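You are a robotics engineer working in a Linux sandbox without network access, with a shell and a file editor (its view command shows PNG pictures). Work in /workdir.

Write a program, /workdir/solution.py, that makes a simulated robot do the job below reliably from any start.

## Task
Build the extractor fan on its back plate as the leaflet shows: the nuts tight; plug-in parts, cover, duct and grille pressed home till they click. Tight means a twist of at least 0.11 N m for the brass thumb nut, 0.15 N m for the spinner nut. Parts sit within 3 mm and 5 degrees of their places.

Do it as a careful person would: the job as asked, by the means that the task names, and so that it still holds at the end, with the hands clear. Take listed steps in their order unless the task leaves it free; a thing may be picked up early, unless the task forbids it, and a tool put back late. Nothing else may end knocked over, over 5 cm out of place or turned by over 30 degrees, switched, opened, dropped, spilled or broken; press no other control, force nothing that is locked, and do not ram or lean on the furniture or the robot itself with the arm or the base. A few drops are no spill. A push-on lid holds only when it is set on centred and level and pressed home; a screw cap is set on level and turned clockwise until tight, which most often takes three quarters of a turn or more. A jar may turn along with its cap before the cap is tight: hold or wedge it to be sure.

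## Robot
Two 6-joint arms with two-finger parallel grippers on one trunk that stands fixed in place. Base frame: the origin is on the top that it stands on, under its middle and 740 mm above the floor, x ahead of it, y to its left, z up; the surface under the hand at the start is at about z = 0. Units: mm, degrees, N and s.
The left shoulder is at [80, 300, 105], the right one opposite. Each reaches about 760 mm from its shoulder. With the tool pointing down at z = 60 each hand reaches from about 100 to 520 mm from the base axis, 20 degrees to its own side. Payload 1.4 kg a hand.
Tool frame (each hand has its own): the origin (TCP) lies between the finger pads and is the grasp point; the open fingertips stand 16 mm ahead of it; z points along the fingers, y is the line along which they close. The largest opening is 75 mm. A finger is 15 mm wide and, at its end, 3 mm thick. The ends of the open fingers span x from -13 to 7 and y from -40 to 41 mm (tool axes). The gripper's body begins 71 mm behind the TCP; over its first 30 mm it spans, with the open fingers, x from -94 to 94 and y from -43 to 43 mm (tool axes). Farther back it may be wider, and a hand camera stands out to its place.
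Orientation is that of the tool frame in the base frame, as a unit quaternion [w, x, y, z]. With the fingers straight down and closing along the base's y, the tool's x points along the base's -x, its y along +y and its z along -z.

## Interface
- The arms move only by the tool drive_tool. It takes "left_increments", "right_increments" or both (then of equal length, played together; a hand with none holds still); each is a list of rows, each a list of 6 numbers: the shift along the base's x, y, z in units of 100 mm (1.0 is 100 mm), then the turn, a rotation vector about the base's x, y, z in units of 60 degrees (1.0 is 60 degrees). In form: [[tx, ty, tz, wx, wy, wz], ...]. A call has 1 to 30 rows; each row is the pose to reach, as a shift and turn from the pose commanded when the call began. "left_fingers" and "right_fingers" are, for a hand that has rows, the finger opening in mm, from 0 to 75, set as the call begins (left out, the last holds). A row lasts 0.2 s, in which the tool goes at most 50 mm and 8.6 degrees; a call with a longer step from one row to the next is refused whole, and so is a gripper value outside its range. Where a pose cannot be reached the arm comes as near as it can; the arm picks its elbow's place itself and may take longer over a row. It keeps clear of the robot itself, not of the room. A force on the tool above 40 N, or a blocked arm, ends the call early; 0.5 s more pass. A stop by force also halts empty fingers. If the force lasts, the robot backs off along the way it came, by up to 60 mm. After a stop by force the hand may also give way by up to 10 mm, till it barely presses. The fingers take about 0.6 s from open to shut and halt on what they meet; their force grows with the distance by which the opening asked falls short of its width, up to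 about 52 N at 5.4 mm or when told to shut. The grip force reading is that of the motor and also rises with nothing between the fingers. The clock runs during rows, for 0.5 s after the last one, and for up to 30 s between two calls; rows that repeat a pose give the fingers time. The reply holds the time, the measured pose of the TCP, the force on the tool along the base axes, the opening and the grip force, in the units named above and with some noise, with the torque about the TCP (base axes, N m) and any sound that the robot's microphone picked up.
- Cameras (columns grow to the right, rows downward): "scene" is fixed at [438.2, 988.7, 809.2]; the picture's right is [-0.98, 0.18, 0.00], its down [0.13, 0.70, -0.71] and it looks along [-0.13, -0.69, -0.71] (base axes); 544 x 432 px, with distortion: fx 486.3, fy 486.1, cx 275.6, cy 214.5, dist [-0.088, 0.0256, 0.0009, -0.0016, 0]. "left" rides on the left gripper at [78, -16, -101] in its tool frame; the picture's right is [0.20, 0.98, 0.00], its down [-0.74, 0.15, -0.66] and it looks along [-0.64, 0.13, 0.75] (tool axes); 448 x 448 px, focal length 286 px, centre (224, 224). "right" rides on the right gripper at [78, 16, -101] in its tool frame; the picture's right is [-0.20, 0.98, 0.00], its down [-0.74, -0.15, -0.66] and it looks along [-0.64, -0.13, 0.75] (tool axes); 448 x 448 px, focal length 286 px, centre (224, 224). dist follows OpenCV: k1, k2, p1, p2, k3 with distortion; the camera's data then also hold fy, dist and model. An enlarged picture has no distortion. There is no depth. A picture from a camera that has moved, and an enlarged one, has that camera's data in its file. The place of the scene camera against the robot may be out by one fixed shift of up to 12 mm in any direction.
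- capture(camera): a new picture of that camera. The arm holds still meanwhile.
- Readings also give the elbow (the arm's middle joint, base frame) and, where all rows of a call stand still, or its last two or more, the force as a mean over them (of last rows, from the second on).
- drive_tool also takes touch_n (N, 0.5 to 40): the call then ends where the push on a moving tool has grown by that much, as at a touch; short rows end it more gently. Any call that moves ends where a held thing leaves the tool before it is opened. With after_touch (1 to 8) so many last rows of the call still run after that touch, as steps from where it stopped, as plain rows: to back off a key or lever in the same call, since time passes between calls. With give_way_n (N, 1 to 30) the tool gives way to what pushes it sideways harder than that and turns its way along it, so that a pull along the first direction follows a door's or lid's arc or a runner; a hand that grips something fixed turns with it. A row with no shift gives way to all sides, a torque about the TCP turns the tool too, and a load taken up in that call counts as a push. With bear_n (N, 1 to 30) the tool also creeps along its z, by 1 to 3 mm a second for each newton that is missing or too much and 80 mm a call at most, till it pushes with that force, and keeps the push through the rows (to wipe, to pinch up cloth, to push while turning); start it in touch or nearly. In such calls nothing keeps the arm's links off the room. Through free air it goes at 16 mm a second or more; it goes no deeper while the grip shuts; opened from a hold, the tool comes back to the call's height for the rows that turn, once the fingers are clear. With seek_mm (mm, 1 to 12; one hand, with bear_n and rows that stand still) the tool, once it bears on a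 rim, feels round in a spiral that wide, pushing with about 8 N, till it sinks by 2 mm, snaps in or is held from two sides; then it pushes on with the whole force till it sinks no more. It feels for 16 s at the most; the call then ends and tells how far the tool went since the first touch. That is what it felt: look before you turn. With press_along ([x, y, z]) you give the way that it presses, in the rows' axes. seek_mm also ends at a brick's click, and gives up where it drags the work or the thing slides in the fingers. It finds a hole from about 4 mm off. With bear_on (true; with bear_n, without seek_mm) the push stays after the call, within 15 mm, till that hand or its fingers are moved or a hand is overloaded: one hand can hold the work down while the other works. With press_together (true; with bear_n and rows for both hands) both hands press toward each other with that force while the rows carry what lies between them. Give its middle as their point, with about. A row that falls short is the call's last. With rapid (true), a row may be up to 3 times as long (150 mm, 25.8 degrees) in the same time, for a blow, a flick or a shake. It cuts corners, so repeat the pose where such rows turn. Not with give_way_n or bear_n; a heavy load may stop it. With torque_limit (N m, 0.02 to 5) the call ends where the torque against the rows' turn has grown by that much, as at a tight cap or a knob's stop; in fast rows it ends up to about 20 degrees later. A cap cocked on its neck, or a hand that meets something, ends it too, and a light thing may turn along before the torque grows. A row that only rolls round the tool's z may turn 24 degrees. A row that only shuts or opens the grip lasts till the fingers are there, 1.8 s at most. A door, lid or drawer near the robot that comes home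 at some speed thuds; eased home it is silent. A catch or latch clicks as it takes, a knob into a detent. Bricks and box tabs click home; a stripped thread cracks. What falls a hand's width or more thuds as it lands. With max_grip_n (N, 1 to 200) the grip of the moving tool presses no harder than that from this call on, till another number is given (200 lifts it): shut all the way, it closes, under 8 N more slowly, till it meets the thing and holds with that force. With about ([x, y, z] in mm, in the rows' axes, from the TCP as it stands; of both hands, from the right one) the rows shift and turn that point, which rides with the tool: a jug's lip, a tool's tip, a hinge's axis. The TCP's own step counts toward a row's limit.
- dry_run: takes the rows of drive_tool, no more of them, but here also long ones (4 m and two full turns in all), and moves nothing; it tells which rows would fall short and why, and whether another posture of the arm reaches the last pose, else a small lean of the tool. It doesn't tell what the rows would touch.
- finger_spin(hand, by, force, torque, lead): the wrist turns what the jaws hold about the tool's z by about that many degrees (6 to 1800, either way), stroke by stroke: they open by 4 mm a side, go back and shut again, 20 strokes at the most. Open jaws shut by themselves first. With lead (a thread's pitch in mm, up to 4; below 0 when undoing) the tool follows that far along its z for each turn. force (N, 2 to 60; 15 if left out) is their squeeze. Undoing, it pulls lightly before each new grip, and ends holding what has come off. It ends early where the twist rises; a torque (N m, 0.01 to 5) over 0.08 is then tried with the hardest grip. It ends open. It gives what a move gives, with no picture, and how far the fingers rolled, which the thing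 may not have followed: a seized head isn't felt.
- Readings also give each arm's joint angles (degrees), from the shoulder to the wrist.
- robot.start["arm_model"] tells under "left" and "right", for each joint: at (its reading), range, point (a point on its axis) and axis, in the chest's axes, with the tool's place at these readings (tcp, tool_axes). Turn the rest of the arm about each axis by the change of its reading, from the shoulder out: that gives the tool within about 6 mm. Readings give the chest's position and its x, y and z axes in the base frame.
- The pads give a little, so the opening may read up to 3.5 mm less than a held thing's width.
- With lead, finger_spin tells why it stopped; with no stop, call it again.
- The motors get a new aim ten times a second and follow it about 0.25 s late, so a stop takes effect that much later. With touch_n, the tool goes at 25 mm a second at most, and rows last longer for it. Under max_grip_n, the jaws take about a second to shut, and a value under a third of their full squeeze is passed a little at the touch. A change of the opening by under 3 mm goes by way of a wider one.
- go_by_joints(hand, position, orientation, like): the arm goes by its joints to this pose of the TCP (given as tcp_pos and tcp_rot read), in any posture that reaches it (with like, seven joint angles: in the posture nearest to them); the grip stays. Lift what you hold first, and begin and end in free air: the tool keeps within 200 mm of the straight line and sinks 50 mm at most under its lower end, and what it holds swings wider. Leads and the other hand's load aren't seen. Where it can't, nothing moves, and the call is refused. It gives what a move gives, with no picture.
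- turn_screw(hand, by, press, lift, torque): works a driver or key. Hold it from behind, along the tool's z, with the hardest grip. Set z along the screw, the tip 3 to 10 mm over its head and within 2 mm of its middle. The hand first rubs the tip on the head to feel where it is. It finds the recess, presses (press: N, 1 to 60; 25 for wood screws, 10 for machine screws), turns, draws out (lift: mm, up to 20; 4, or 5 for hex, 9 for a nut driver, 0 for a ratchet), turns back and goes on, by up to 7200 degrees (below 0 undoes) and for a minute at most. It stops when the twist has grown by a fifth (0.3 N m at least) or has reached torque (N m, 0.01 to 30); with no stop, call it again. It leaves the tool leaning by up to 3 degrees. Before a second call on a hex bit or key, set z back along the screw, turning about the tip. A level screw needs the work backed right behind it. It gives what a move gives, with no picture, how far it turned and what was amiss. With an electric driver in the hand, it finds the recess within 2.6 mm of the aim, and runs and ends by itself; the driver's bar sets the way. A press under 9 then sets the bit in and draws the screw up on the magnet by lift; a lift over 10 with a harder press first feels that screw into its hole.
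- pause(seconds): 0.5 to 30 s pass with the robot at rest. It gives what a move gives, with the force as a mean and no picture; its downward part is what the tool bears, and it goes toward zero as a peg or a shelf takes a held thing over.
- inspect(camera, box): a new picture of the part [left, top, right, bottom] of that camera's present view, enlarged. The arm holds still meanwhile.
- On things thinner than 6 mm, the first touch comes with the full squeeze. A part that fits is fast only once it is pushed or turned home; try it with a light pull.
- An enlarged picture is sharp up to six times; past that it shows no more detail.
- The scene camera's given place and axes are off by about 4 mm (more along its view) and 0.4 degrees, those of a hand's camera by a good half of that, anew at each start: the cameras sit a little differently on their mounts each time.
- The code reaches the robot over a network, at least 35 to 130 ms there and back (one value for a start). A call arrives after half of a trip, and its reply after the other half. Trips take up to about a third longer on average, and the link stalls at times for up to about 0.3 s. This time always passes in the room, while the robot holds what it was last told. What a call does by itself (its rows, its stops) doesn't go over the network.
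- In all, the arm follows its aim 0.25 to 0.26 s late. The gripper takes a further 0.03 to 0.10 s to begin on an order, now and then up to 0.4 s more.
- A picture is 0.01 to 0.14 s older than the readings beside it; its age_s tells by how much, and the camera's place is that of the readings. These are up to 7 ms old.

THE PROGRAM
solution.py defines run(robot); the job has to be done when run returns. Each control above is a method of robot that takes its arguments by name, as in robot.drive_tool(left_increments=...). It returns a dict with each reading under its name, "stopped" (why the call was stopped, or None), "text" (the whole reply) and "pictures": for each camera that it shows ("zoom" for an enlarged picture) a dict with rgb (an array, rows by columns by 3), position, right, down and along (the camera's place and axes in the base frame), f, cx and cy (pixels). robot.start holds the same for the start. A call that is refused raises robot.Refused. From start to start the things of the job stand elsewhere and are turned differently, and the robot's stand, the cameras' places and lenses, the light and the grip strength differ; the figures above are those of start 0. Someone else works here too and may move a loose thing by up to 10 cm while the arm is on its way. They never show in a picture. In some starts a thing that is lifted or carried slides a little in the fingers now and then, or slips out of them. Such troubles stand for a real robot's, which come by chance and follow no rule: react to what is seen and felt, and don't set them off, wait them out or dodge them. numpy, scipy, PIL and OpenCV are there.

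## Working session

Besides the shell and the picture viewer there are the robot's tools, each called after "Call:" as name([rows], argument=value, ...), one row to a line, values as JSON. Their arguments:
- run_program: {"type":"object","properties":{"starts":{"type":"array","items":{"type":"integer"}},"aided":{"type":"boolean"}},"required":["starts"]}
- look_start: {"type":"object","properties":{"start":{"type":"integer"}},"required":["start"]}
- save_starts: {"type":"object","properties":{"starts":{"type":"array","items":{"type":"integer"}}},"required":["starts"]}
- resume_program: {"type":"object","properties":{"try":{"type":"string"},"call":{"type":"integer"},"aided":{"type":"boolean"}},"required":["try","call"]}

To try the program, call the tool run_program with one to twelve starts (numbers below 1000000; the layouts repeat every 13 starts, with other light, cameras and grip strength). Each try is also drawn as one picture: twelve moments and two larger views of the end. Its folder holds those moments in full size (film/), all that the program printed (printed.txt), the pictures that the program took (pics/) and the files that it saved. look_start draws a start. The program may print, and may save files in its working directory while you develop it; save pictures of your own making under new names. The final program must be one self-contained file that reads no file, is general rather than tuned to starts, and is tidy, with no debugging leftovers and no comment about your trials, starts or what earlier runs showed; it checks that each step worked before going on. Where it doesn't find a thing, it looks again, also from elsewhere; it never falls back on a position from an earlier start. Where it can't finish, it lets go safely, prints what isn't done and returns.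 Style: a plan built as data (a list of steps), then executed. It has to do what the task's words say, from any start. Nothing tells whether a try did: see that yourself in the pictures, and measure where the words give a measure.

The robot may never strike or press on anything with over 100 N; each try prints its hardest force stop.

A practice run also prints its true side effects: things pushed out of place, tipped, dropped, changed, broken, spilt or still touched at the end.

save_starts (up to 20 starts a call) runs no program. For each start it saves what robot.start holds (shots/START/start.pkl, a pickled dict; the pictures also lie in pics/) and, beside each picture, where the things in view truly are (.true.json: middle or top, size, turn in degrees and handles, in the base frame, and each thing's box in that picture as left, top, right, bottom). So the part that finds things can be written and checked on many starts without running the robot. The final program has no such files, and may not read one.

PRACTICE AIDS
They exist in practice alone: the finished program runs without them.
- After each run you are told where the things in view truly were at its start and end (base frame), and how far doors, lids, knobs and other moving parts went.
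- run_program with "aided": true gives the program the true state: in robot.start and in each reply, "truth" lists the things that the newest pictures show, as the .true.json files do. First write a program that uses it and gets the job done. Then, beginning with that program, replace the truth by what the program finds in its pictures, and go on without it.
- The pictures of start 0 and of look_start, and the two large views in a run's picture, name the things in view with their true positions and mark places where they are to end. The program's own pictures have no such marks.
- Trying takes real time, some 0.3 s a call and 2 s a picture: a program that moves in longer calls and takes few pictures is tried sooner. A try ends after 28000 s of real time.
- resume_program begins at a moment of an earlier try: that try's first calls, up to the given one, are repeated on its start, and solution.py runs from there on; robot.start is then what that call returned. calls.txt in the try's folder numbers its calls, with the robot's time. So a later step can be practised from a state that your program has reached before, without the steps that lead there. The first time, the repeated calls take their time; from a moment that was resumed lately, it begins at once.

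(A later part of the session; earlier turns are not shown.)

Call:
run_program(starts=[40,41,42,45], aided=true)

```text
start 40: the program ran to its end; ended at 2542 s after 1602 calls; force stops 0; side effects: none; picture: runs/048_start40/film.png
truly, at the start (base frame, mm): motor grommet middle [504.0, 351.0, 5.0], turned -62.0 degrees; motor grommet middle [549.0, 569.0, 5.0], turned -109.0 degrees; motor grommet middle [194.0, 237.0, 5.0], turned -144.0 degrees; fan motor middle [295.0, 32.0, 39.0], turned 56.0 degrees; impeller middle [449.0, 61.0, 15.0], turned -153.0 degrees; brass thumb nut middle [140.0, 279.0, 11.0], turned 92.0 degrees; brass thumb nut middle [373.0, 493.0, 11.0], turned 84.0 degrees; brass thumb nut middle [388.0, 434.0, 11.0], turned -151.0 degrees; spinner nut middle [160.0, 39.0, 10.0], turned -143.0 degrees; motor capacitor middle [485.0, -124.0, 16.0], turned 84.0 degrees; timer module middle [346.0, 135.0, 15.0], turned -75.0 degrees; damp sensor middle [158.0, -53.0, 13.0], turned 153.0 degrees; wiring cover middle [651.0, -29.0, 21.0], turned 16.0 degrees; fan duct middle [460.0, 530.0, 46.0], turned -90.0 degrees; fan grille middle [178.0, 555.0, 12.0], turned 131.0 degrees; fan leaflet middle [718.0, 271.0, 133.0], turned -92.0 degrees
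truly, at the end (base frame, mm): fan motor middle [374.0, 330.0, 59.0], turned 30.0 degrees; impeller middle [379.0, 321.0, 71.0], turned -30.0 degrees; brass thumb nut middle [140.0, 279.0, 11.0], turned 92.0 degrees; brass thumb nut middle [367.0, 489.0, 11.0], turned 84.0 degrees; spinner nut middle [283.0, 121.0, 10.0], turned -136.0 degrees; wiring cover middle [380.0, 224.0, 39.0], turned 90.0 degrees; fan duct middle [380.0, 320.0, 64.0], turned -154.0 degrees; fan grille middle [380.0, 320.0, 116.0], turned 62.0 degrees
Trying again: the grommet has slipped out of the fingers.
Trying again: the fingers have no good hold on the grommet.
Trying again: the fingers do not get to the grommet.
Trying again: the motor has slipped out of the fingers.
Trying again: the thumb nut has slipped out of the fingers.
Trying again: the damp sensor has slipped out of the fingers.
Trying again: the damp sensor needs another grip.
Trying again: the timer has slipped out of the fingers.
Trying again: the capacitor has slipped out of the fingers.
Trying again: the fingers have no good hold on the cover.
Trying again: the cover has slipped out of the fingers.
Trying again: the cover does not go in.
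Trying again: the impeller has slipped out of the fingers.
Trying again: the spinner nut has slipped out of the fingers.
Trying again: the spinner nut needs another grip.
Trying again: the spinner nut needs another grip.
Trying again: the fingers do not get to the spinner nut.
Trying again: the spinner nut needs another grip.
Trying again: the spinner nut needs another grip.
SKIPPED spinner nut
Trying again: the duct has slipped out of the fingers.
Trying again: the back plate cannot be made out.
Trying again: the grille has slipped out of the fingers.

start 41: the program ran to its end; ended at 2027 s after 1196 calls; force stops 0; side effects: none; picture: runs/048_start41/film.png
truly, at the start (base frame, mm): motor grommet middle [535.0, 90.0, 5.0], turned 42.0 degrees; motor grommet middle [684.0, 339.0, 5.0], turned -63.0 degrees; motor grommet middle [256.0, 236.0, 5.0], turned 84.0 degrees; fan motor middle [132.0, 204.0, 39.0], turned -45.0 degrees; impeller middle [301.0, -105.0, 15.0], turned -54.0 degrees; brass thumb nut middle [268.0, 6.0, 11.0], turned 104.0 degrees; brass thumb nut middle [462.0, 256.0, 11.0], turned -103.0 degrees; brass thumb nut middle [235.0, -15.0, 11.0], turned 99.0 degrees; motor capacitor middle [76.0, 16.0, 16.0], turned -148.0 degrees; timer module middle [131.0, -64.0, 15.0], turned -139.0 degrees; damp sensor middle [159.0, -118.0, 13.0], turned -116.0 degrees; wiring cover middle [273.0, -254.0, 21.0], turned 24.0 degrees; fan duct middle [602.0, 219.0, 46.0], turned -132.0 degrees; fan grille middle [327.0, 446.0, 12.0], turned -84.0 degrees; fan leaflet middle [597.0, -116.0, 133.0], turned -131.0 degrees
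truly, at the end (base frame, mm): fan motor middle [392.0, 146.0, 59.0], turned -15.0 degrees; impeller middle [389.0, 135.0, 71.0], turned -18.0 degrees; brass thumb nut middle [268.0, 6.0, 11.0], turned 104.0 degrees; brass thumb nut middle [459.0, 257.0, 11.0], turned -105.0 degrees; spinner nut middle [389.0, 135.0, 96.0], turned 73.0 degrees; damp sensor middle [342.0, -39.0, 10.0], turned 160.0 degrees; wiring cover middle [321.0, 66.0, 39.0], turned -135.0 degrees; fan duct middle [389.0, 134.0, 64.0], turned -158.0 degrees; fan grille middle [389.0, 134.0, 116.0], turned -149.0 degrees; fan leaflet middle [597.0, -116.0, 133.0], turned -131.0 degrees
Trying again: the grommet has slipped out of the fingers.
Trying again: the motor has slipped out of the fingers.
Trying again: the thumb nut has slipped out of the fingers.
Trying again: the damp sensor has slipped out of the fingers.
Trying again: no hand can grip the damp sensor.
Trying again: no hand can grip the damp sensor.
Trying again: no hand can grip the damp sensor.
Trying again: the damp sensor needs another grip.
Trying again: no hand can grip the damp sensor.
SKIPPED damp sensor
Trying again: the timer has slipped out of the fingers.
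Trying again: the fingers have no good hold on the capacitor.
Trying again: the capacitor has slipped out of the fingers.
Trying again: the capacitor needs another grip.
Trying again: the cover has slipped out of the fingers.
Trying again: the impeller has slipped out of the fingers.
Trying again: the spinner nut has slipped out of the fingers.
Trying again: the duct has slipped out of the fingers.
Trying again: the grille has slipped out of the fingers.

start 42: the program ran to its end; ended at 527 s after 317 calls; force stops 1, the hardest at 40 N; side effects: xf motor is still touched; picture: runs/048_start42/film.png
truly, at the start (base frame, mm): motor grommet middle [234.0, 251.0, 5.0], turned 10.0 degrees; motor grommet middle [102.0, 124.0, 5.0], turned -98.0 degrees; motor grommet middle [332.0, 276.0, 5.0], turned 122.0 degrees; fan motor middle [206.0, 86.0, 39.0], turned -119.0 degrees; impeller middle [204.0, -340.0, 15.0], turned 154.0 degrees; brass thumb nut middle [314.0, 237.0, 11.0], turned -44.0 degrees; brass thumb nut middle [487.0, 191.0, 11.0], turned 138.0 degrees; brass thumb nut middle [590.0, -5.0, 11.0], turned 2.0 degrees; spinner nut middle [499.0, -54.0, 10.0], turned -75.0 degrees; motor capacitor middle [13.0, -109.0, 16.0], turned 167.0 degrees; timer module middle [103.0, -10.0, 15.0], turned 12.0 degrees; damp sensor middle [123.0, -81.0, 13.0], turned 7.0 degrees; wiring cover middle [312.0, -72.0, 21.0], turned 69.0 degrees; fan duct middle [639.0, 209.0, 46.0], turned -50.0 degrees; fan grille middle [510.0, 377.0, 12.0], turned 91.0 degrees; fan leaflet middle [587.0, -204.0, 133.0], turned -131.0 degrees
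truly, at the end (base frame, mm): motor grommet middle [455.0, 68.0, 23.0], turned -48.0 degrees; motor grommet middle [435.0, 141.0, 23.0], turned -131.0 degrees; motor grommet middle [382.0, 88.0, 23.0], turned 110.0 degrees; fan motor middle [275.0, 340.0, 125.0], turned -78.0 degrees; impeller middle [204.0, -340.0, 15.0], turned 154.0 degrees; brass thumb nut middle [314.0, 237.0, 11.0], turned -44.0 degrees; brass thumb nut middle [487.0, 191.0, 11.0], turned 138.0 degrees; brass thumb nut middle [590.0, -5.0, 11.0], turned 2.0 degrees; spinner nut middle [499.0, -54.0, 10.0], turned -75.0 degrees; motor capacitor middle [13.0, -109.0, 16.0], turned 167.0 degrees; timer module middle [103.0, -10.0, 15.0], turned 12.0 degrees; damp sensor middle [123.0, -81.0, 13.0], turned 7.0 degrees; wiring cover middle [312.0, -72.0, 21.0], turned 69.0 degrees; fan duct middle [639.0, 209.0, 46.0], turned -50.0 degrees; fan grille middle [510.0, 377.0, 12.0], turned 91.0 degrees; fan leaflet middle [587.0, -204.0, 133.0], turned -131.0 degrees
Trying again: the grommet has slipped out of the fingers.
Trying again: the motor cannot be made out in the fingers.
Trying again: the spot for the motor will not do.
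Trying again: the spot for the motor will not do.
Trying again: the spot for the motor will not do.
Trying again: the spot for the motor will not do.
Trying again: the spot for the motor will not do.
Trying again: the spot for the motor will not do.
Trying again: the spot for the motor will not do.
Stopped: there have been too many mishaps. Not done: motor, thumb nut, damp sensor, timer, capacitor, cover, impeller, spinner nut, duct, grille.
the spot for the motor will not do
the left arm was stopped: stopped in row 8 (left hand): the force on the tool passed its limit at 40 N (the readings are from after the stop); the commanded pose is now the measured one

start 45: the program ran to its end; ended at 1935 s after 1190 calls; force stops 0; side effects: none; picture: runs/048_start45/film.png
truly, at the start (base frame, mm): motor grommet middle [278.0, 73.0, 5.0], turned -43.0 degrees; motor grommet middle [458.0, 551.0, 5.0], turned 62.0 degrees; motor grommet middle [321.0, 37.0, 5.0], turned -57.0 degrees; fan motor middle [374.0, -87.0, 39.0], turned 68.0 degrees; impeller middle [510.0, 14.0, 15.0], turned 166.0 degrees; brass thumb nut middle [244.0, 250.0, 11.0], turned 15.0 degrees; brass thumb nut middle [222.0, 107.0, 11.0], turned -133.0 degrees; brass thumb nut middle [540.0, 296.0, 11.0], turned 124.0 degrees; spinner nut middle [229.0, 188.0, 10.0], turned 5.0 degrees; timer module middle [504.0, 171.0, 15.0], turned -81.0 degrees; damp sensor middle [233.0, -16.0, 13.0], turned 116.0 degrees; wiring cover middle [534.0, -175.0, 21.0], turned 17.0 degrees; fan duct middle [501.0, 422.0, 46.0], turned -130.0 degrees; fan grille middle [303.0, 425.0, 12.0], turned 76.0 degrees
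truly, at the end (base frame, mm): fan motor middle [375.0, 211.0, 59.0], turned 150.0 degrees; impeller middle [380.0, 221.0, 71.0], turned 30.0 degrees; brass thumb nut middle [277.0, 264.0, 11.0], turned -148.0 degrees; brass thumb nut middle [540.0, 296.0, 11.0], turned 124.0 degrees; spinner nut middle [199.0, 86.0, 13.0], turned 9.0 degrees; wiring cover middle [380.0, 124.0, 39.0], turned 90.0 degrees; fan duct middle [380.0, 220.0, 64.0], turned -121.0 degrees; fan grille middle [380.0, 220.0, 116.0], turned 40.0 degrees
Trying again: the grommet has slipped out of the fingers.
Trying again: the motor has slipped out of the fingers.
Trying again: the fingers have no good hold on the motor.
Trying again: the thumb nut has slipped out of the fingers.
Trying again: the damp sensor has slipped out of the fingers.
Trying again: the damp sensor needs another grip.
Trying again: the timer has slipped out of the fingers.
Trying again: the capacitor has slipped out of the fingers.
Trying again: the cover has slipped out of the fingers.
Trying again: the impeller has slipped out of the fingers.
Trying again: the spinner nut has slipped out of the fingers.
Trying again: the spinner nut needs another grip.
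Trying again: the spinner nut needs another grip.
Trying again: the spinner nut needs another grip.
Trying again: the spinner nut is not where it was.
Trying again: the spinner nut needs another grip.
SKIPPED spinner nut
Trying again: the duct has slipped out of the fingers.
Trying again: the grille has slipped out of the fingers.
```

```bash
cd /workdir; for s in 40 45; do echo == $s; grep -v "    look\|stroke\|trim\|sight\|push" runs/048_start$s/log.txt | awk '/STEP 10 /{p=1} /STEP 11 /{p=0} p' | cut -c1-210 | head -70; done
```

```text
== 40
 1470 STEP 10 cover
 1475   pick left cover [655. -28.] tilt -56 skew 24
 1481    loose cover m 0.87 93 moved [-3.7 -2.2  0.   0.   0.  -0.2] rise -2.8 up [0. 0. 1.] d071
 1496    WATCH m 0.27 best 0.41 moved [0. 0. 0. 0. 0. 0.] d072
 1506 TROUBLE Trouble('the fingers have no good hold on the cover') ['install', 'fetch', 'bring_near', 'pick']
 1506 PRINT Trying again: the fingers have no good hold on the cover.
 1508 STEP 10 cover
 1525   pick left cover [661. -38.] tilt -44 skew 0
 1532    loose cover m 0.96 50 moved [9.1 4.4 0.  0.  0.  8. ] rise -2.2 up [0. 0. 1.] d073
 1548    held w 44.2 m 0.78 off [-2.7 -0.2  0.4 -0.5 -0.9  0.9] d074
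 1555   put_down left cover
 1576    put at [302.  39.] up [0. 0. 1.] [([300.0, 40.0, 21.0], 31.0, 0)]
 1576   pick left cover [302.  39.] tilt 0 skew 0
 1580    loose cover m 0.97 114 moved [-2.9  0.   0.   0.   0.  -3.1] rise -2.1 up [0. 0. 1.] d075
 1591    held w 43.1 m 0.98 off [-2.7  0.7 -1.9 -0.2 -0.5  0.1] d076
 1598 DROPPED cover [302.1  48.6 151.3] [([295.0, 51.0, 21.0], 30.0, 0)]
 1602 TROUBLE Trouble('the cover has slipped out of the fingers') ['install', 'approach', 'travel', 'check_move', 'check_hold']
 1602 PRINT Trying again: the cover has slipped out of the fingers.
 1602 STEP 10 cover
 1609     notice pic 181 + cover(295,49|0.85) -
 1616   pick left cover [295.  49.] tilt 0 skew 0
 1622    loose cover m 0.98 114 moved [-1.   0.6  0.   0.   0.   0.2] rise -2.1 up [0. 0. 1.] d077
 1638    held w 43.2 m 0.98 off [ 0.2  0.8  0.8 -0.4  0.1  0.2] d078
 1644    WATCH m 0.63 best 0.83 moved [ 0.1 -0.2 -0.2 -0.1  0.2 -0.3] d079
 1663    WATCH m 0.62 best 0.92 moved [ 0.1 -0.4  0.  -0.2  0.  -0.5] d083
 1674    WATCH m 0.16 best 0.87 moved [ 1.7  0.1 -1.5  0.1  3.6  0. ] d085
 1686    WATCH m 0.61 best 0.88 moved [ 0.  -0.4  0.  -0.2 -0.1 -0.4] d088
 1705    WATCH m 0.25 best 0.84 moved [ 0.3 -0.1  0.1 -0.1  0.5 -0.2] d090
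 1709    WATCH m 0.52 best 0.85 moved [ 0.1 -0.3  0.  -0.1  0.  -0.3] d092
 1723    WATCH m 0.22 best 0.78 moved [ 0.4 -0.2  0.  -0.1  0.7 -0.3] d095
 1730    WATCH m 0.45 best 0.83 moved [0.1 0.5 0.  0.2 0.1 0.4] d098
 1746    WATCH m 0.46 best 0.74 moved [ 0.2 -0.4  0.  -0.2  0.3 -0.4] d101
 1753    WATCH m 0.45 best 0.70 moved [ 0.1 -0.4 -0.1 -0.2  0.1 -0.4] d103
 1764    WATCH m 0.20 best 0.67 moved [0.4 0.4 0.1 0.1 0.6 0.2] d105
 1768    WATCH m 0.68 best 0.68 moved [0. 0. 0. 0. 0. 0.] d107
 1771    WATCH m 0.41 best 0.65 moved [0.  0.5 0.  0.2 0.  0.5] d109
 1786    WATCH m 0.48 best 0.69 moved [0.  0.1 0.  0.1 0.  0.2] d111
 1790    WATCH m 0.57 best 0.68 moved [0. 0. 0. 0. 0. 0.] d113
 1795    WATCH m 0.42 best 0.68 moved [ 0.  -0.2  0.  -0.1  0.  -0.1] d115
 1810    WATCH m 0.08 best 0.77 moved [ 1.  -0.3  0.1 -0.1  1.9 -0.3] d117
 1812 TROUBLE Trouble('the cover does not go in') ['install', 'insert']
 1812 PRINT Trying again: the cover does not go in.
 1817   put_down left cover
 1823    WATCH m 0.25 best 0.83 moved [ 0.   1.3 -0.2  0.9  0.6  1.6] d119
 1834    put at [300.  40.] up [0. 0. 1.] [([300.0, 43.0, 21.0], 45.0, 0)]
 1834 STEP 10 cover
 1834   pick left cover [300.  40.] tilt 0 skew 0
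 1837    loose cover m 0.97 114 moved [-0.7  2.1  0.   0.   0.   0.1] rise -1.9 up [0. 0. 1.] d120
 1851    held w 43.0 m 0.98 off [-2.3  0.5 -1.5  0.   0.  -0.1] d121
 1856    WATCH m 0.67 best 0.94 moved [ 0.1 -0.1 -0.2 -0.1  0.3 -0.2] d122
 1887       reply left w 43.0 [378.4 224.5  49.2] F [1.9, -1.1, 9.8] | None | ['heard: snap']
 1894 PRINT Fitted: cover
== 45
 1292 STEP 10 cover
 1297   pick right cover [ 595. -218.] tilt -31 skew 0
 1303    loose cover m 0.88 174 moved [-3.   4.   0.   0.   0.   2.2] rise 0.9 up [0. 0. 1.] d072
 1328    held w 43.4 m 0.63 off [ 2.  -1.   0.9  1.1  0.1  0.2] d073
 1335   put_down right cover
 1353    put at [201. -38.] up [0. 0. 1.] [([201.0, -40.0, 21.0], -24.0, 0)]
 1359   pick left cover [201. -38.] tilt 0 skew 0
 1367    loose cover m 0.99 130 moved [-0.6 -0.2  0.   0.   0.   0. ] rise -0.3 up [0. 0. 1.] d074
 1385    held w 43.2 m 0.85 off [ 0.1  0.3  0.2 -0.2  0.1 -0.1] d075
 1389 DROPPED cover [201.4 -38.4 117.6] [([198.0, -29.0, 21.0], -25.0, 0)]
 1397 TROUBLE Trouble('the cover has slipped out of the fingers') ['install', 'approach', 'travel', 'check_move', 'check_hold']
 1397 PRINT Trying again: the cover has slipped out of the fingers.
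 1397 STEP 10 cover
 1402     notice pic 156 + thumb nut(274,263|0.58) -
 1414     notice pic 158 + cover(199,-26|0.84) -
 1420   pick left cover [199. -26.] tilt 0 skew 0
 1431    loose cover m 0.99 130 moved [-3.5 -2.3  0.   0.   0.   0. ] rise -0.2 up [0. 0. 1.] d076
 1446    held w 43.1 m 0.84 off [ 0.2  0.4 -1.1 -0.3 -0.2  0.1] d077
 1470       reply left w 43.1 [378.9 128.   51.4] F [7.0, -4.6, 8.5] | None | ['heard: snap']
 1477 PRINT Fitted: cover
```

```bash
cd /workdir; for s in 40 45; do echo == $s; grep -v "    look\|stroke\|sight\|push\|PRINT" runs/048_start$s/log.txt | awk '/STEP 12 /{p=1} /STEP 13 /{p=0} p' | cut -c1-190 | awk '/DROPPED/{q=1} q' | head -60; done
```

```text
== 40
 2042 DROPPED spinner nut [309.6 151.9 141.2] [([140.0, 279.0, 11.0], 92.0, 0), ([367.0, 489.0, 11.0], 84.0, 0), ([424.0, 320.0, 42.0], 88.0, 0), ([283.0, 121.0, 10.0], -136.0, 0)]
 2046 TROUBLE Trouble('the spinner nut has slipped out of the fingers') ['install', 'approach', 'travel', 'check_move', 'check_hold']
 2046 STEP 12 spinner nut
 2050     notice pic 263 + spinner nut(284,122|0.56) -
 2050   pick left spinner nut [284. 122.] tilt -15 skew 0
 2056    loose spinner nut m 0.88 43 moved [-4.5 -0.1 13.  78.7 49.9 45.2] rise -8.4 up [0. 1. 0.] d137
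 2056 TROUBLE Trouble('the spinner nut needs another grip') ['install', 'fetch', 'pick', 'reach_for']
 2056 STEP 12 spinner nut
 2063   pick left spinner nut [279. 122.] tilt 0 skew 0 up [0. 1. 0.] -> [0. 1. 0.]
 2067    loose spinner nut m 0.96 76 moved [  2.6  -2.1   7.   80.5  47.8 -47.8] rise -8.5 up [ 0.  0. -1.] d138
 2067 TROUBLE Trouble('the spinner nut needs another grip') ['install', 'fetch', 'bring_near', 'pick', 'reach_for']
 2067 STEP 12 spinner nut
 2073   pick left spinner nut [282. 120.] tilt 31 skew 0 up [ 0.  0. -1.] -> [-0.2  1.   0. ]
 2082    loose spinner nut m 0.92 59 moved [-1.6  0.9  0.   0.   0.   0. ] rise -7.9 up [ 0.  0. -1.] d139
 2086       reply left w 41.9 [279.5 104.8  22.1] F [-0.8, -0.1, 2.3] | None | ['the left forearm leant on something, up to 10 N']
 2088       reply left w 41.9 [280.  107.4  23.5] F [-2.3, 4.3, -0.1] | None | ['the left forearm leant on something, up to 7 N']
 2089       reply left w 41.9 [283.4 105.8  21.6] F [0.0, 0.4, 1.1] | None | ['the left forearm leant on something, up to 8 N']
 2090       reply left w 41.9 [284.2 104.5  19.1] F [1.5, -0.8, 1.5] | None | ['the left forearm leant on something, up to 9 N']
 2091       reply left w 41.9 [282.6 107.7  18.1] F [-0.4, 1.0, 1.8] | None | ['the left forearm leant on something, up to 6 N']
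 2092       reply left w 41.9 [282.6 107.6  18.2] F [2.0, -1.6, 1.9] | None | ['the left forearm leant on something, up to 7 N']
 2093       reply left w 41.9 [282.9 107.7  18.4] F [1.7, -1.2, 2.2] | None | ['the left forearm leant on something, up to 7 N']
 2094       reply left w 41.9 [283.1 108.1  18.3] F [1.0, -0.3, 2.7] | None | ['the left forearm leant on something, up to 8 N']
 2095       reply left w 41.9 [283.6 108.6  18.5] F [0.0, -0.5, 1.7] | None | ['the left forearm leant on something, up to 9 N']
 2095     trim 8 pulses, off [ 4.6 -6.6  4.6 -2.4 -1.5  1.2] droop [0.3 0.  0.8 0.  0.  0. ]
 2095 TROUBLE Trouble('the fingers do not get to the spinner nut') ['install', 'fetch', 'bring_near', 'pick']
 2098       reply left w 41.9 [280.3 111.7  40.4] F [1.9, -0.9, -1.6] | None | ['the left forearm leant on something, up to 6 N']
 2100 STEP 12 spinner nut
 2107   pick left spinner nut [280. 121.] tilt 31 skew 0 up [ 0.  0. -1.] -> [-0.7  0.7  0. ]
 2118    loose spinner nut m 1.00 60 moved [   0.4    0.1  -20.  -180.     0.     0. ] rise 3.1 up [0. 0. 1.] d140
 2118 TROUBLE Trouble('the spinner nut needs another grip') ['install', 'fetch', 'bring_near', 'pick', 'reach_for']
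 2118 STEP 12 spinner nut
 2118   pick left spinner nut [281. 121.] tilt -15 skew 0
 2129    loose spinner nut m 0.81 45 moved [-2.2  1.  13.  80.8 47.  47. ] rise -7.7 up [0. 1. 0.] d141
 2129 TROUBLE Trouble('the spinner nut needs another grip') ['install', 'fetch', 'pick', 'reach_for']
 2129 SKIPPED spinner nut
== 45
 1613 DROPPED spinner nut [242.6 192.8 141.9] [([277.0, 264.0, 11.0], -148.0, 180), ([424.0, 220.0, 42.0], -103.0, 0), ([540.0, 296.0, 11.0], 124.0, 0), ([240.0, 165.0, 10.0], -15.0, 0)]
 1616 TROUBLE Trouble('the spinner nut has slipped out of the fingers') ['install', 'approach', 'travel', 'check_move', 'check_hold']
 1616 STEP 12 spinner nut
 1620     notice pic 188 + spinner nut(238,167|0.66) -
 1620   pick left spinner nut [238. 167.] tilt -15 skew 0
 1625    loose spinner nut m 0.72 46 moved [-4.3  2.1 13.  83.5 44.3 53.3] rise -7.2 up [0. 1. 0.] d092
 1625 TROUBLE Trouble('the spinner nut needs another grip') ['install', 'fetch', 'pick', 'reach_for']
 1625 STEP 12 spinner nut
 1631   pick left spinner nut [234. 169.] tilt 0 skew 0 up [0. 1. 0.] -> [0. 1. 0.]
 1634    loose spinner nut m 0.86 76 moved [  3.3  -1.9   7.   80.2  48.5 -48.5] rise -7.1 up [ 0.  0. -1.] d093
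 1634 TROUBLE Trouble('the spinner nut needs another grip') ['install', 'fetch', 'bring_near', 'pick', 'reach_for']
 1634 STEP 12 spinner nut
 1640   pick left spinner nut [237. 167.] tilt 31 skew 0 up [ 0.  0. -1.] -> [0. 1. 0.]
 1648    loose spinner nut m 0.94 64 moved [-0.9  2.   0.   0.   0.   0. ] rise -6.2 up [ 0.  0. -1.] d094
 1656     trim 4 pulses, off [-1.6  2.6  4.8  0.6  0.4  0.4]
 1662    held w 24.3 m 0.69 off [-5.4  0.6  3.8 -0.6 -0.7  0.1] d095
 1669   put_down left spinner nut
 1677    WATCH m 0.30 best 0.35 moved [0. 0. 0. 0. 0. 0.] d096
 1682     trim 2 pulses, off [ 1.  -2.2  6.7 -1.1  0.2 -0.4] droop [0.5 0.  0.  0.  0.  0. ]
 1690    put at [197.  89.] up [0. 1. 0.] [([199.0, 86.0, 13.0], 9.0, 90)]
 1697   pick right spinner nut [197.  89.] tilt -44 skew 0 up [0. 1. 0.] -> [0. 0. 1.]
 1706    loose spinner nut m 0.90 69 moved [  1.8  -9.    0.    0.    0.  173.3] rise -0.5 up [0. 1. 0.] d097
 1706 TROUBLE Trouble('the spinner nut needs another grip') ['install', 'fetch', 'bring_near', 'pick', 'reach_for']
 1706 STEP 12 spinner nut
 1715   pick left spinner nut [199.  80.] tilt -44 skew 0 up [0. 1. 0.] -> [0. 0. 1.]
 1722    loose spinner nut m 0.56 35 moved [ 5.1 13.2  0.   0.   0.  98.8] rise -0.8 up [0. 1. 0.] d098
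 1722 TROUBLE Trouble('the spinner nut is not where it was') ['install', 'fetch', 'bring_near', 'pick', 'reach_for']
 1722 STEP 12 spinner nut
 1728   pick left spinner nut [201.  79.] tilt -15 skew 0
 1733    loose spinner nut m 0.80 78 moved [  -1.6   -1.9   13.     6.9 -126.3 -126.5] rise -1.2 up [0. 1. 0.] d099
 1733 TROUBLE Trouble('the spinner nut needs another grip') ['install', 'fetch', 'pick', 'reach_for']
 1733 SKIPPED spinner nut
```

```bash
cd /workdir; python dev/d.py 048_start40 137 138 139 140 141; cp /tmp/d.png /tmp/d1.png; python dev/d.py 048_start45 92 93 94 97 98 99; grep -n -i "spinner" -A6 src/c_models.py | head -30; cat src/g_room.py
```

```text
69:    "spinner nut": Model([Round(13, 0, 13, VENT, (86, 88, 86), bevel=0.5, step=1),
70-                          Round(13, 13, 20, VENT, VENT, top_radius=8, bevel=0.5, step=1)], shine=0.92),
71-    "duct": Model([Round(62.5, 0, 92, WHITE, bore=59.35, bevel=0.5)]),
72-    "grille": grille_model(),
73-}
74-PLATE = plate_model()
75-LEAFLET = Model([Hull([(x, y + back, z) for x in (-210, 210) for y, z in ((-96.5, 0), (55, 265)) for back in (0, 4)],


# ---------------------------------------------------------------------------------------------- free space

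TRAVEL_HEIGHT, TRAVEL_MARGIN = 105.0, 25.0
ARM_GUARD = 45.0  # The robot will not bring its arms nearer to each other than this.


def arm_balls(chain, q):
    """Balls (x, y, z, radius) that cover the arm behind the hand: the camera and wrist first, the upper arm last."""
    (shoulder, elbow, joint, middle), T = chain.skeleton(q)
    aside = -16 * chain.side
    hand = carry(T, [(84, aside, -108), (50, aside, -118), (18, aside, -122), (-44, 0, -120)])
    links = [a + (b - a) * share for a, b in ((joint, elbow), (elbow, shoulder)) for share in (0, 0.2, 0.4, 0.6, 0.8)]
    return np.c_[np.vstack([hand, middle, links]), [22, 16, 16, 48, 42, 42, 36, 36, 36, 42, 50, 42, 38, 38, 42]]


def distance_to(bodies, points, radii=0.0, limit=40.0):
    """The least distance, up to limit, between some balls and some bodies."""
    radii = np.broadcast_to(radii, len(points))
    low, high = points.min(0) - radii.max(), points.max(0) + radii.max()
    for body in bodies:
        model, middle = body.model, body.middle
        if norm(middle - np.clip(middle, low, high)) < model.reach + limit:
            own = (points - body.T[:3, 3]) @ body.T[:3, :3]
            to_box = norm(own - np.clip(own, model.low, model.high))
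            near = to_box - radii < limit
            if near.any():
                apart = model.distance(own[near])
                limit = min(limit, (np.where(to_box[near] > 0, np.maximum(apart, to_box[near]), apart) - radii[near]).min())
    return limit


@dataclass
class Space:
    """What one arm must keep clear of, with its fingers at some opening and a load (a body in the tool's frame)."""
    arm: Arm
    bodies: list
    other_arm: np.ndarray
    opening: float
    load: Body = None
    floor: float = 4.0

    def points(self, T):
        cloud = hand_model(round(self.opening)).cloud
        return carry(T, cloud if self.load is None else np.vstack([cloud, carry(self.load.T, self.load.model.cloud)]))

    def measure(self, q):
        """The clearance from all things, the height of the hand's or the load's lowest point, and the tool's place."""
        T, balls = self.arm.chain.tool(q), arm_balls(self.arm.chain, q)
        points = self.points(T)
        behind_fingers = np.flatnonzero(hand_model(round(self.opening)).cloud[:, 2] < -40)
        clear = min(distance_to(self.bodies, points), distance_to(self.bodies, balls[:10, :3], balls[:10, 3]),
                    min((balls[:10, 2] - balls[:10, 3]).min(), points[behind_fingers, 2].min()) - self.floor)
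        coarse = np.c_[points[::12], np.full(len(points[::12]), 8.0)]
        for one, other in ((np.vstack([coarse, balls]), self.other_arm), (np.vstack([coarse, balls[:4]]), balls[11:])):
            clear = min(clear, (norm(one[:, None, :3] - other[:, :3]) - one[:, 3:] - other[:, 3]).min())
        return clear, points[:, 2].min(), T[:3, 3]

    def free(self, q, margin=TRAVEL_MARGIN, height=TRAVEL_MARGIN):
        if q is None:
            return False
        clear, low, _ = self.measure(q)
        return clear >= margin and low >= height

    def raised(self, q, height, reach=np.inf):
        """Joint angles that lift everything held to the height, drawn in to reach, with as little tilt as will do."""
        T = self.arm.chain.tool(q)
        out = (T[:3, 3] - T[:3, :3] @ WRIST_TO_TCP - self.arm.chain.base) * (1, 1, 0)
        T = shifted(T, -unit(out) * max(0, norm(out) - reach))
        for tilt in range(0, 61, 6):
            tilted = pose(T[:3, 3], turn(np.cross(unit(out), Z) * tilt) @ T[:3, :3])
            lifted = self.arm.chain.solve(shifted(tilted, Z * max(0, height - self.points(tilted)[:, 2].min())))
            if lifted is not None:
                return lifted
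        return q

    def detours(self, start, goal):
        """Corners through which a path may run, the plainest first."""
        def drawn_back(q):
            further = self.arm.chain.solve(self.arm.chain.tool(q) @ pose(-45 * Z))
            return [q] if further is None else [q, further]

        yield []
        for height, reach in ((120, np.inf), (160, np.inf), (130, 330), (220, np.inf), (190, 270), (300, 330)):
            for leave, come in product(drawn_back(start), drawn_back(goal)):
                first, last = self.raised(leave, height, reach), self.raised(come, height, reach)
                for middle in ([], [np.r_[first[:4], last[4:]]], [np.r_[last[:4], first[4:]]]):
                    yield [leave, first, *middle, last, come]
                yield [leave, self.raised(leave, 120), first, last, self.raised(come, 120), come]

    def route(self, start, goal):
        """A path of joint angles that runs high and clear of everything, with less margin if need be; or None."""
        ends, known = [self.measure(q) for q in (start, goal)], {}

        def leeway(q):
            """The share of the wanted clearance that a posture has; less is wanted near the two ends."""
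            key = q.round(2).tobytes()
            if key not in known:
                clear, low, at = self.measure(q)
                wanted = min(TRAVEL_MARGIN, *(c - 3 + 0.12 * norm(at - p) for c, _, p in ends))
                high = min(TRAVEL_HEIGHT, *(h - 12 + 0.6 * norm((at - p)[:2]) for _, h, p in ends))
                known[key] = (low >= high) * (1.0 if clear >= wanted else clear / max(wanted, 3))
            return known[key]

        for share in (1.0, 0.7, 0.45):
            for via in self.detours(start, goal):
                corners = [start, *via, goal]
                path = [q for a, b in zip(corners, corners[1:]) if a is not b
                        for q in np.linspace(a, b, int(abs(b - a).max() / 3) + 2)[1:]]
                if all(leeway(q) >= share for q in path[::4] + path):
                    return path or [goal]
        return None
```

View /tmp/d.png

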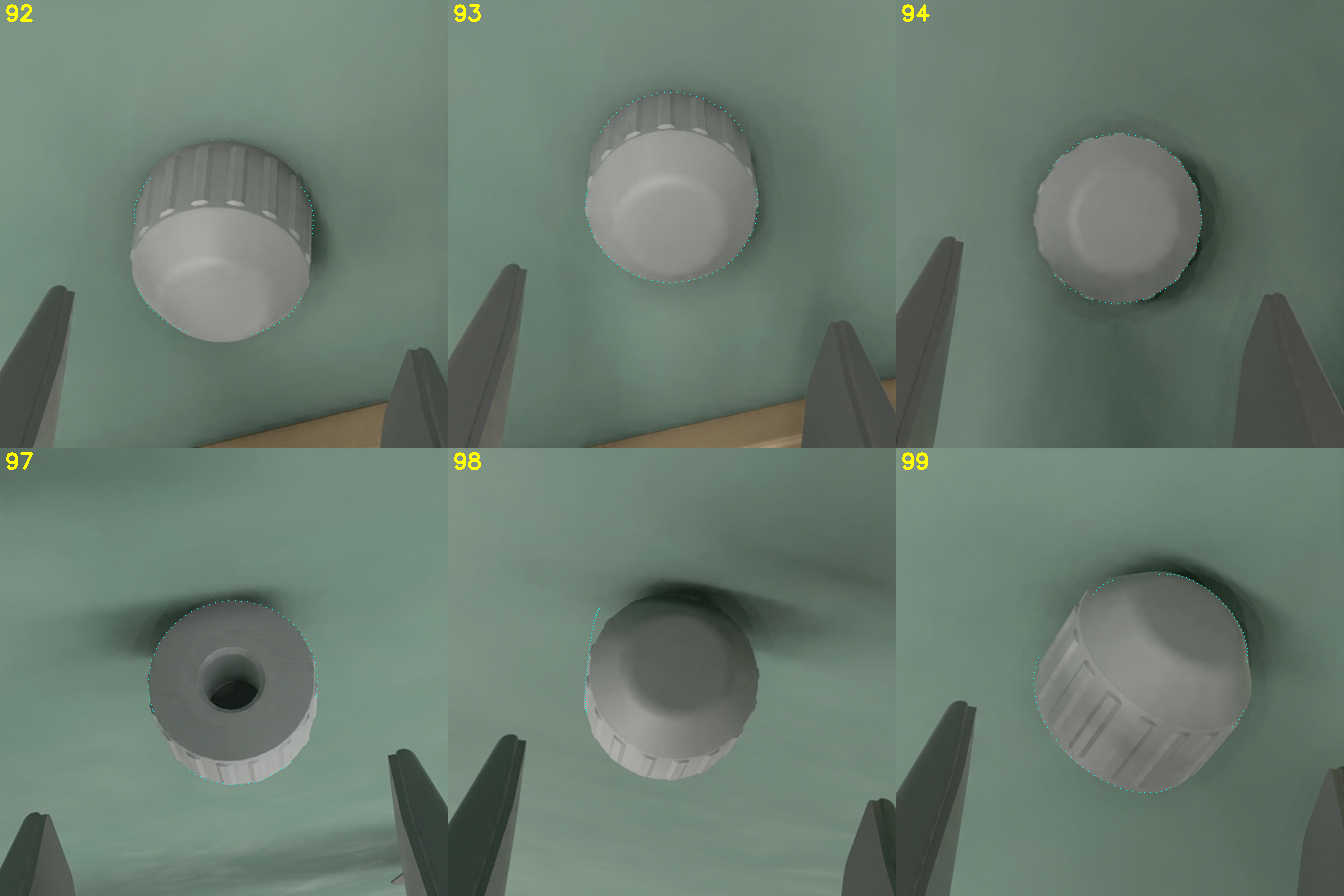

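```bash
cd /workdir; sed -n 1,175p src/d_vision.py; cat dev/d.py; sed -n 45,72p src/c_models.py
```

```text
# ---------------------------------------------------------------------------------------------- vision

# Hues as the logs of red and of blue over green, less those of the table.
HUES = {"table": (0.0, 0.0), "grey": (0.31, 0.13), "red": (1.2, 0.12), "yellow": (0.5, -0.85), "wood": (0.64, -0.3),
        "blue": (-0.15, 0.58)}
POOR = 0.35  # A model that matches a picture less well than this is not where the thing is.


class View:
    """A picture without distortion, and the pose of its camera as the robot reads it."""

    def __init__(self, picture):
        self.rgb = np.ascontiguousarray(picture["rgb"])
        self.size = np.array(self.rgb.shape[1::-1])
        self.f, self.centre = picture["f"], np.array([picture["cx"], picture["cy"]]) - 0.5
        axes = np.array([picture["right"], picture["down"], picture["along"]], float).T
        self.read = pose(picture["position"], Rotation.from_matrix(axes).as_matrix())
        gain = max(1.0, 50 / max(float(np.percentile(self.rgb[..., 1], 75)), 1.0))
        self.smooth = cv2.GaussianBlur(gain * self.rgb.astype(np.float32), (0, 0), 0.7 * gain ** 0.25)

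    def project(self, points):
        """Pixels of points in the camera's frame."""
        return points[..., :2] / np.maximum(points[..., 2:], 1.0) * self.f + self.centre

    def rays(self, pixels):
        flat = (np.asarray(pixels, float) - self.centre) / self.f
        return unit(np.concatenate([flat, np.ones_like(flat[..., :1])], -1))

    def holds(self, pixels, margin=0):
        return ((pixels >= margin) & (pixels <= self.size - 1 - margin)).all(-1)

    def sample(self, pixels, image=None):
        at = pixels.astype(np.float32).reshape(len(pixels), -1, 2)
        image = self.smooth if image is None else image
        values = cv2.remap(image, at[..., 0], at[..., 1], cv2.INTER_LINEAR, borderMode=cv2.BORDER_REPLICATE)
        return values.reshape(pixels.shape[:-1] + image.shape[2:])

    @cached_property
    def hues(self):
        """A mask for each hue, and one for black; the green table shows the colour cast and the light."""
        tones = tone(self.smooth)
        chroma = tones[..., ::2] - tones[..., 1:2]
        green = (chroma[..., 0] < -0.18) & (chroma[..., 1] < 0.05) & (chroma[..., 1] > -0.5) & (tones[..., 1] > 3.7)
        table = np.median(chroma[green], 0) if green.mean() > 0.02 else tone(TABLE)[::2] - tone(TABLE)[1]
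        nearest = np.argmin([norm(chroma - table - hue) for hue in HUES.values()], 0)
        bare = (nearest == 0).astype(np.float32) + 1e-4
        light = cv2.blur(tones[..., 1] * bare, (91, 91)) / cv2.blur(bare, (91, 91))
        black = (tones[..., 1] < light - 0.5) & (nearest < 2)
        return {"black": black} | {name: (nearest == k) & ~black for k, name in enumerate(HUES)}

    def spot(self, camera, pixels, z):
        """Where the rays through some pixels meet the level z."""
        rays = self.rays(pixels) @ camera[:3, :3].T
        return camera[:3, 3] + rays * ((z - camera[2, 3]) / np.minimum(rays[..., 2], -0.01))[..., None]


def patches(mask, least):
    """The pixels of each connected patch of a mask that has at least so many."""
    count, labels, stats, _ = cv2.connectedComponentsWithStats(mask.astype(np.uint8))
    return [np.argwhere(labels == k)[:, ::-1] for k in range(1, count) if stats[k, cv2.CC_STAT_AREA] >= least]


def vivid(difference, shine):
    """A difference of tones without the share of its brightness that shadows and shine may change."""
    return difference - shine * difference.mean(-1, keepdims=True)


@dataclass
class Edges:
    """Edge points that a view should show: their places, directions across them, and contrasts."""
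    view: View
    points: np.ndarray
    across: np.ndarray
    contrast: np.ndarray
    weight: np.ndarray
    shine: float

    def pixels(self, camera):
        to_camera = inverse(camera)
        at = self.view.project(carry(to_camera, self.points))
        return at, unit(self.view.project(carry(to_camera, self.points + 0.1 * self.across)) - at)


def edge_points(body, eye):
    """Points on the outline and the creases of a body seen from eye, and the ways across them."""
    own_eye = carry(inverse(body.T), eye)
    parts = [(k, s.outline(own_eye)) for k, s in enumerate(body.model.solids) if s.traced]
    owner = np.concatenate([np.full(len(e), k) for k, e in parts])
    point, along, one, other = np.concatenate([e for _, e in parts]).transpose(1, 0, 2)
    bevel = np.array([s.bevel for s in body.model.solids])[owner, None]
    sight = unit(point - own_eye)
    faces = ((one * sight).sum(1) < 0).astype(int) + ((other * sight).sum(1) < 0)
    across = unit(np.cross(along, sight))
    across *= np.where((across * (one + other)).sum(1) < 0, -1, 1)[:, None]
    core = point - bevel * (one + other) / (1 + (one * other).sum(1))[:, None]
    point = core + bevel * np.where((faces == 2)[:, None], unit(one + other), across)
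    faces[abs((along * sight).sum(1)) > 0.97] = 0
    return carry(body.T, point), across @ body.T[:3, :3].T, faces, owner, bevel[:, 0]


def expected_edges(view, camera, body, others):
    """The edges of a body that are in plain sight from the camera's pose."""
    eye = camera[:3, 3]
    point, across, faces, owner, bevel = edge_points(body, eye)
    local = carry(inverse(camera), point)
    shown = (faces > 0) & (local[:, 2] > 20) & view.holds(view.project(local), 4)
    point, across, faces, owner, bevel = (a[shown] for a in (point, across, faces, owner, bevel))
    distance = norm(point - eye)
    aside = np.maximum(1.5 * distance / view.f, 0.3) + 0.45 * bevel
    rays = unit(np.concatenate([point + s * aside[:, None] * across for s in (-1, 1)]) - eye)
    depth, tones, which = (a.reshape(2, len(point), *a.shape[1:]) for a in cast([body] + others, eye, rays))
    contrast = np.nan_to_num(vivid(tones[1] - tones[0], body.model.shine))
    slack = 4 * aside + 1
    plain = ((which[0] == owner) & (depth > distance - slack).all(0) & (norm(contrast) > 0.12)
             & ((faces == 1) | (depth[1] < distance + slack)))
    weight = np.minimum(norm(contrast) / 0.4, 1) * np.where(faces == 2, 1 / (1.5 + 2 * bevel), 1)
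    return Edges(view, point[plain], across[plain], unit(contrast[plain]), weight[plain], body.model.shine)


def edge_strength(change, contrast):
    """How much a change of tone looks like the contrast that is expected."""
    along = (change * contrast).sum(-1)
    return np.maximum(along, 0) * (along / np.maximum(norm(change), 1e-6)) ** 2


def trace(edges, camera, span):
    """Looks across each edge point, span pixels each way. Gives the pixels found and their clearness."""
    at, normal = edges.pixels(camera)
    steps = np.arange(-int(span) - 3, int(span) + 4)
    line = at[:, None] + steps[:, None] * normal[:, None]
    sideways = normal[:, None, ::-1] * (1.2, -1.2)
    colours = sum(edges.view.sample(line + k * sideways) for k in (-1, 0, 1)) / 3
    tones = tone(colours)
    strength = edge_strength(vivid(tones[:, 2:] - tones[:, :-2], edges.shine), edges.contrast[:, None])
    peak = (strength[:, 1:-1] >= strength[:, :-2]) & (strength[:, 1:-1] >= strength[:, 2:])
    merit = peak * np.sqrt(strength[:, 1:-1]) * np.exp(-0.7 * (steps[2:-2] / span) ** 2)
    best, row = merit[:, 1:-1].argmax(1) + 2, np.arange(len(at))
    slope = colours[:, 2:] - colours[:, :-2]
    rise = np.maximum((slope * unit(slope[row, best])[:, None]).sum(-1), 0) ** 2
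    around = np.arange(-2, 3)
    rise = rise[row[:, None], best[:, None] + around]
    offset = steps[1:-1][best] + rise @ around / np.maximum(rise.sum(1), 1e-12)
    clear = np.clip((strength[row, best] - 0.02) / 0.06, 0, 1) * (merit[row, best - 1] > 0)
    return at + offset[:, None] * normal, normal, clear


def best_shift(edges, camera, span):
    """The shift of the picture, up to span pixels, at which the edges match best, and how well."""
    at, normal = edges.pixels(camera)
    pick = np.linspace(0, len(at) - 1, min(len(at), 160)).astype(int)
    step = max(1.0, span / 16)
    grid = np.arange(-span, span + 0.1, step)
    shifts = np.stack(np.meshgrid(grid, grid), -1).reshape(-1, 2)
    tones = tone(cv2.GaussianBlur(edges.view.smooth, (0, 0), 0.5 * step))
    spots, reach = at[pick, None] + shifts, (step + 0.5) * normal[pick, None]
    change = vivid(edges.view.sample(spots + reach, tones) - edges.view.sample(spots - reach, tones), edges.shine)
    strength = np.minimum(edge_strength(change, edges.contrast[pick, None]), 0.2) / 0.2
    merit = edges.weight[pick] @ strength / edges.weight[pick].sum() * (1 - 0.1 * (norm(shifts) / span) ** 2)
    return shifts[merit.argmax()], merit.max()


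def slid_across(view, camera, body, others, point, span):
    """The move of a body across the line of sight to a point, by up to span mm, at which its edges match best."""
    edges, distance = expected_edges(view, camera, body, others), norm(point - camera[:3, 3])
    if len(edges.points) < 12:
        return np.eye(4)
    pixel = view.project(carry(inverse(camera), point)) + best_shift(edges, camera, span * view.f / distance)[0]
    return pose(carry(camera, view.rays(pixel) * distance) - point)


@dataclass
class Fit:
    move: np.ndarray
"""python dev/d.py RUN n1 n2 ... [-w]: draws dumps (close view only unless -w) to /tmp/d.png"""
from xlib import *
import glob,re
def files(run): return sorted([f for f in glob.glob(run+'/pics/*.png') if not os.path.basename(f).startswith('000_')],key=lambda f:int(os.path.basename(f).split('_')[0]))
def model(k): return {'plate':PLATE,'leaflet':LEAFLET}.get(k) or MODELS[k]
def load(run,n):
    d=pickle.load(open(f'{run}/d/{int(n):03d}.pkl','rb')); F=files(run); d['views']=[pic(F[k-1]) for k in d['pics']]
    d['bodies']=[Body(model(k),T) for k,T in d['targets']]; d['hand']=Body(hand_model(round(d['opening'])),d['tool'],True); return d
def gamma(v,g=.6):
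    v.rgb=(255*(v.rgb/255.)**g).astype(np.uint8); return v
if __name__=='__main__':
    a=sys.argv[1:]; wide='-w' in a; raw='-r' in a; a=[x for x in a if x[0]!='-']; ims=[]; run=None
    for n in a:
        if not n.isdigit(): run='/workdir/runs/'+n; continue
        d=load(run,n)
        for v in d['views'] if wide else d['views'][-1:]:
            im=lib.overlay(S,gamma(v),d['cam'],[] if raw else d['bodies'],[d['hand']],1); im=cv2.resize(im,(448,448)); cv2.putText(im,n,(5,20),0,.7,(255,255,0),2); ims.append(im)
    lib.sheet(ims,'/tmp/d.png',min(len(ims),4 if len(ims)>6 else 3))


def impeller_model():
    blades = [block((15, 53), (-12.8, 12.8), (-0.9, 0.9), BLUE, standing(0, 0, angle, 9.4) @ pose(R=turn(32 * X)),
                    side=BLUE, bevel=0.5) for angle in range(0, 360, 60)]
    return Model([Round(19.3, 0, 30, BLUE, bore=4.1, bevel=1)] + blades)


def grille_model():
    rings = [Round(25 + 8.54 * k, 7.8, 10.3, WHITE, bore=22.1 + 8.54 * k, step=4) for k in range(4)]
    return Model([Round(58.5, 0, 7.8, WHITE, bore=54.65, bevel=0.3), Round(62.5, 7.8, 10.3, WHITE, bore=54.65, bevel=0.3),
                  Round(17.3, 7.8, 24, WHITE, bevel=1)] + rings, veil=[Round(58, 7.8, 10.3, WHITE)])


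MODELS = {
    "grommet": Model([Round(8, 0, 10, BLACK, (20, 20, 20), bevel=0.6, step=1)]),
    "motor": motor_model(),
    "thumb nut": Model([Round(6.2, 0, 7, BRASS, OLIVE, bevel=0.4, step=1),
                        Round(8.45, 7, 22, BRASS, OLIVE, bore=3.2, bevel=0.5, step=1)]),
    "damp sensor": Model([block((-10, 10), (-9, 9), (0, 26), BLACK, bevel=1.3, step=1.3)]),
    "timer": Model([block((-14, 14), (-8, 8), (0, 30), RED, bevel=1, step=1.3)]),
    "capacitor": Model([Round(9, 0, 32, YELLOW, bevel=1.4, step=1), Round(7.45, 31, 32.1, VENT, VENT, step=1)]),
    "cover": Model([block((-22, 22), (-63, 63), (0, 42), WHITE, bevel=2.3)]),
    "impeller": impeller_model(),
    "spinner nut": Model([Round(13, 0, 13, VENT, (86, 88, 86), bevel=0.5, step=1),
                          Round(13, 13, 20, VENT, VENT, top_radius=8, bevel=0.5, step=1)], shine=0.92),
    "duct": Model([Round(62.5, 0, 92, WHITE, bore=59.35, bevel=0.5)]),
    "grille": grille_model(),
```

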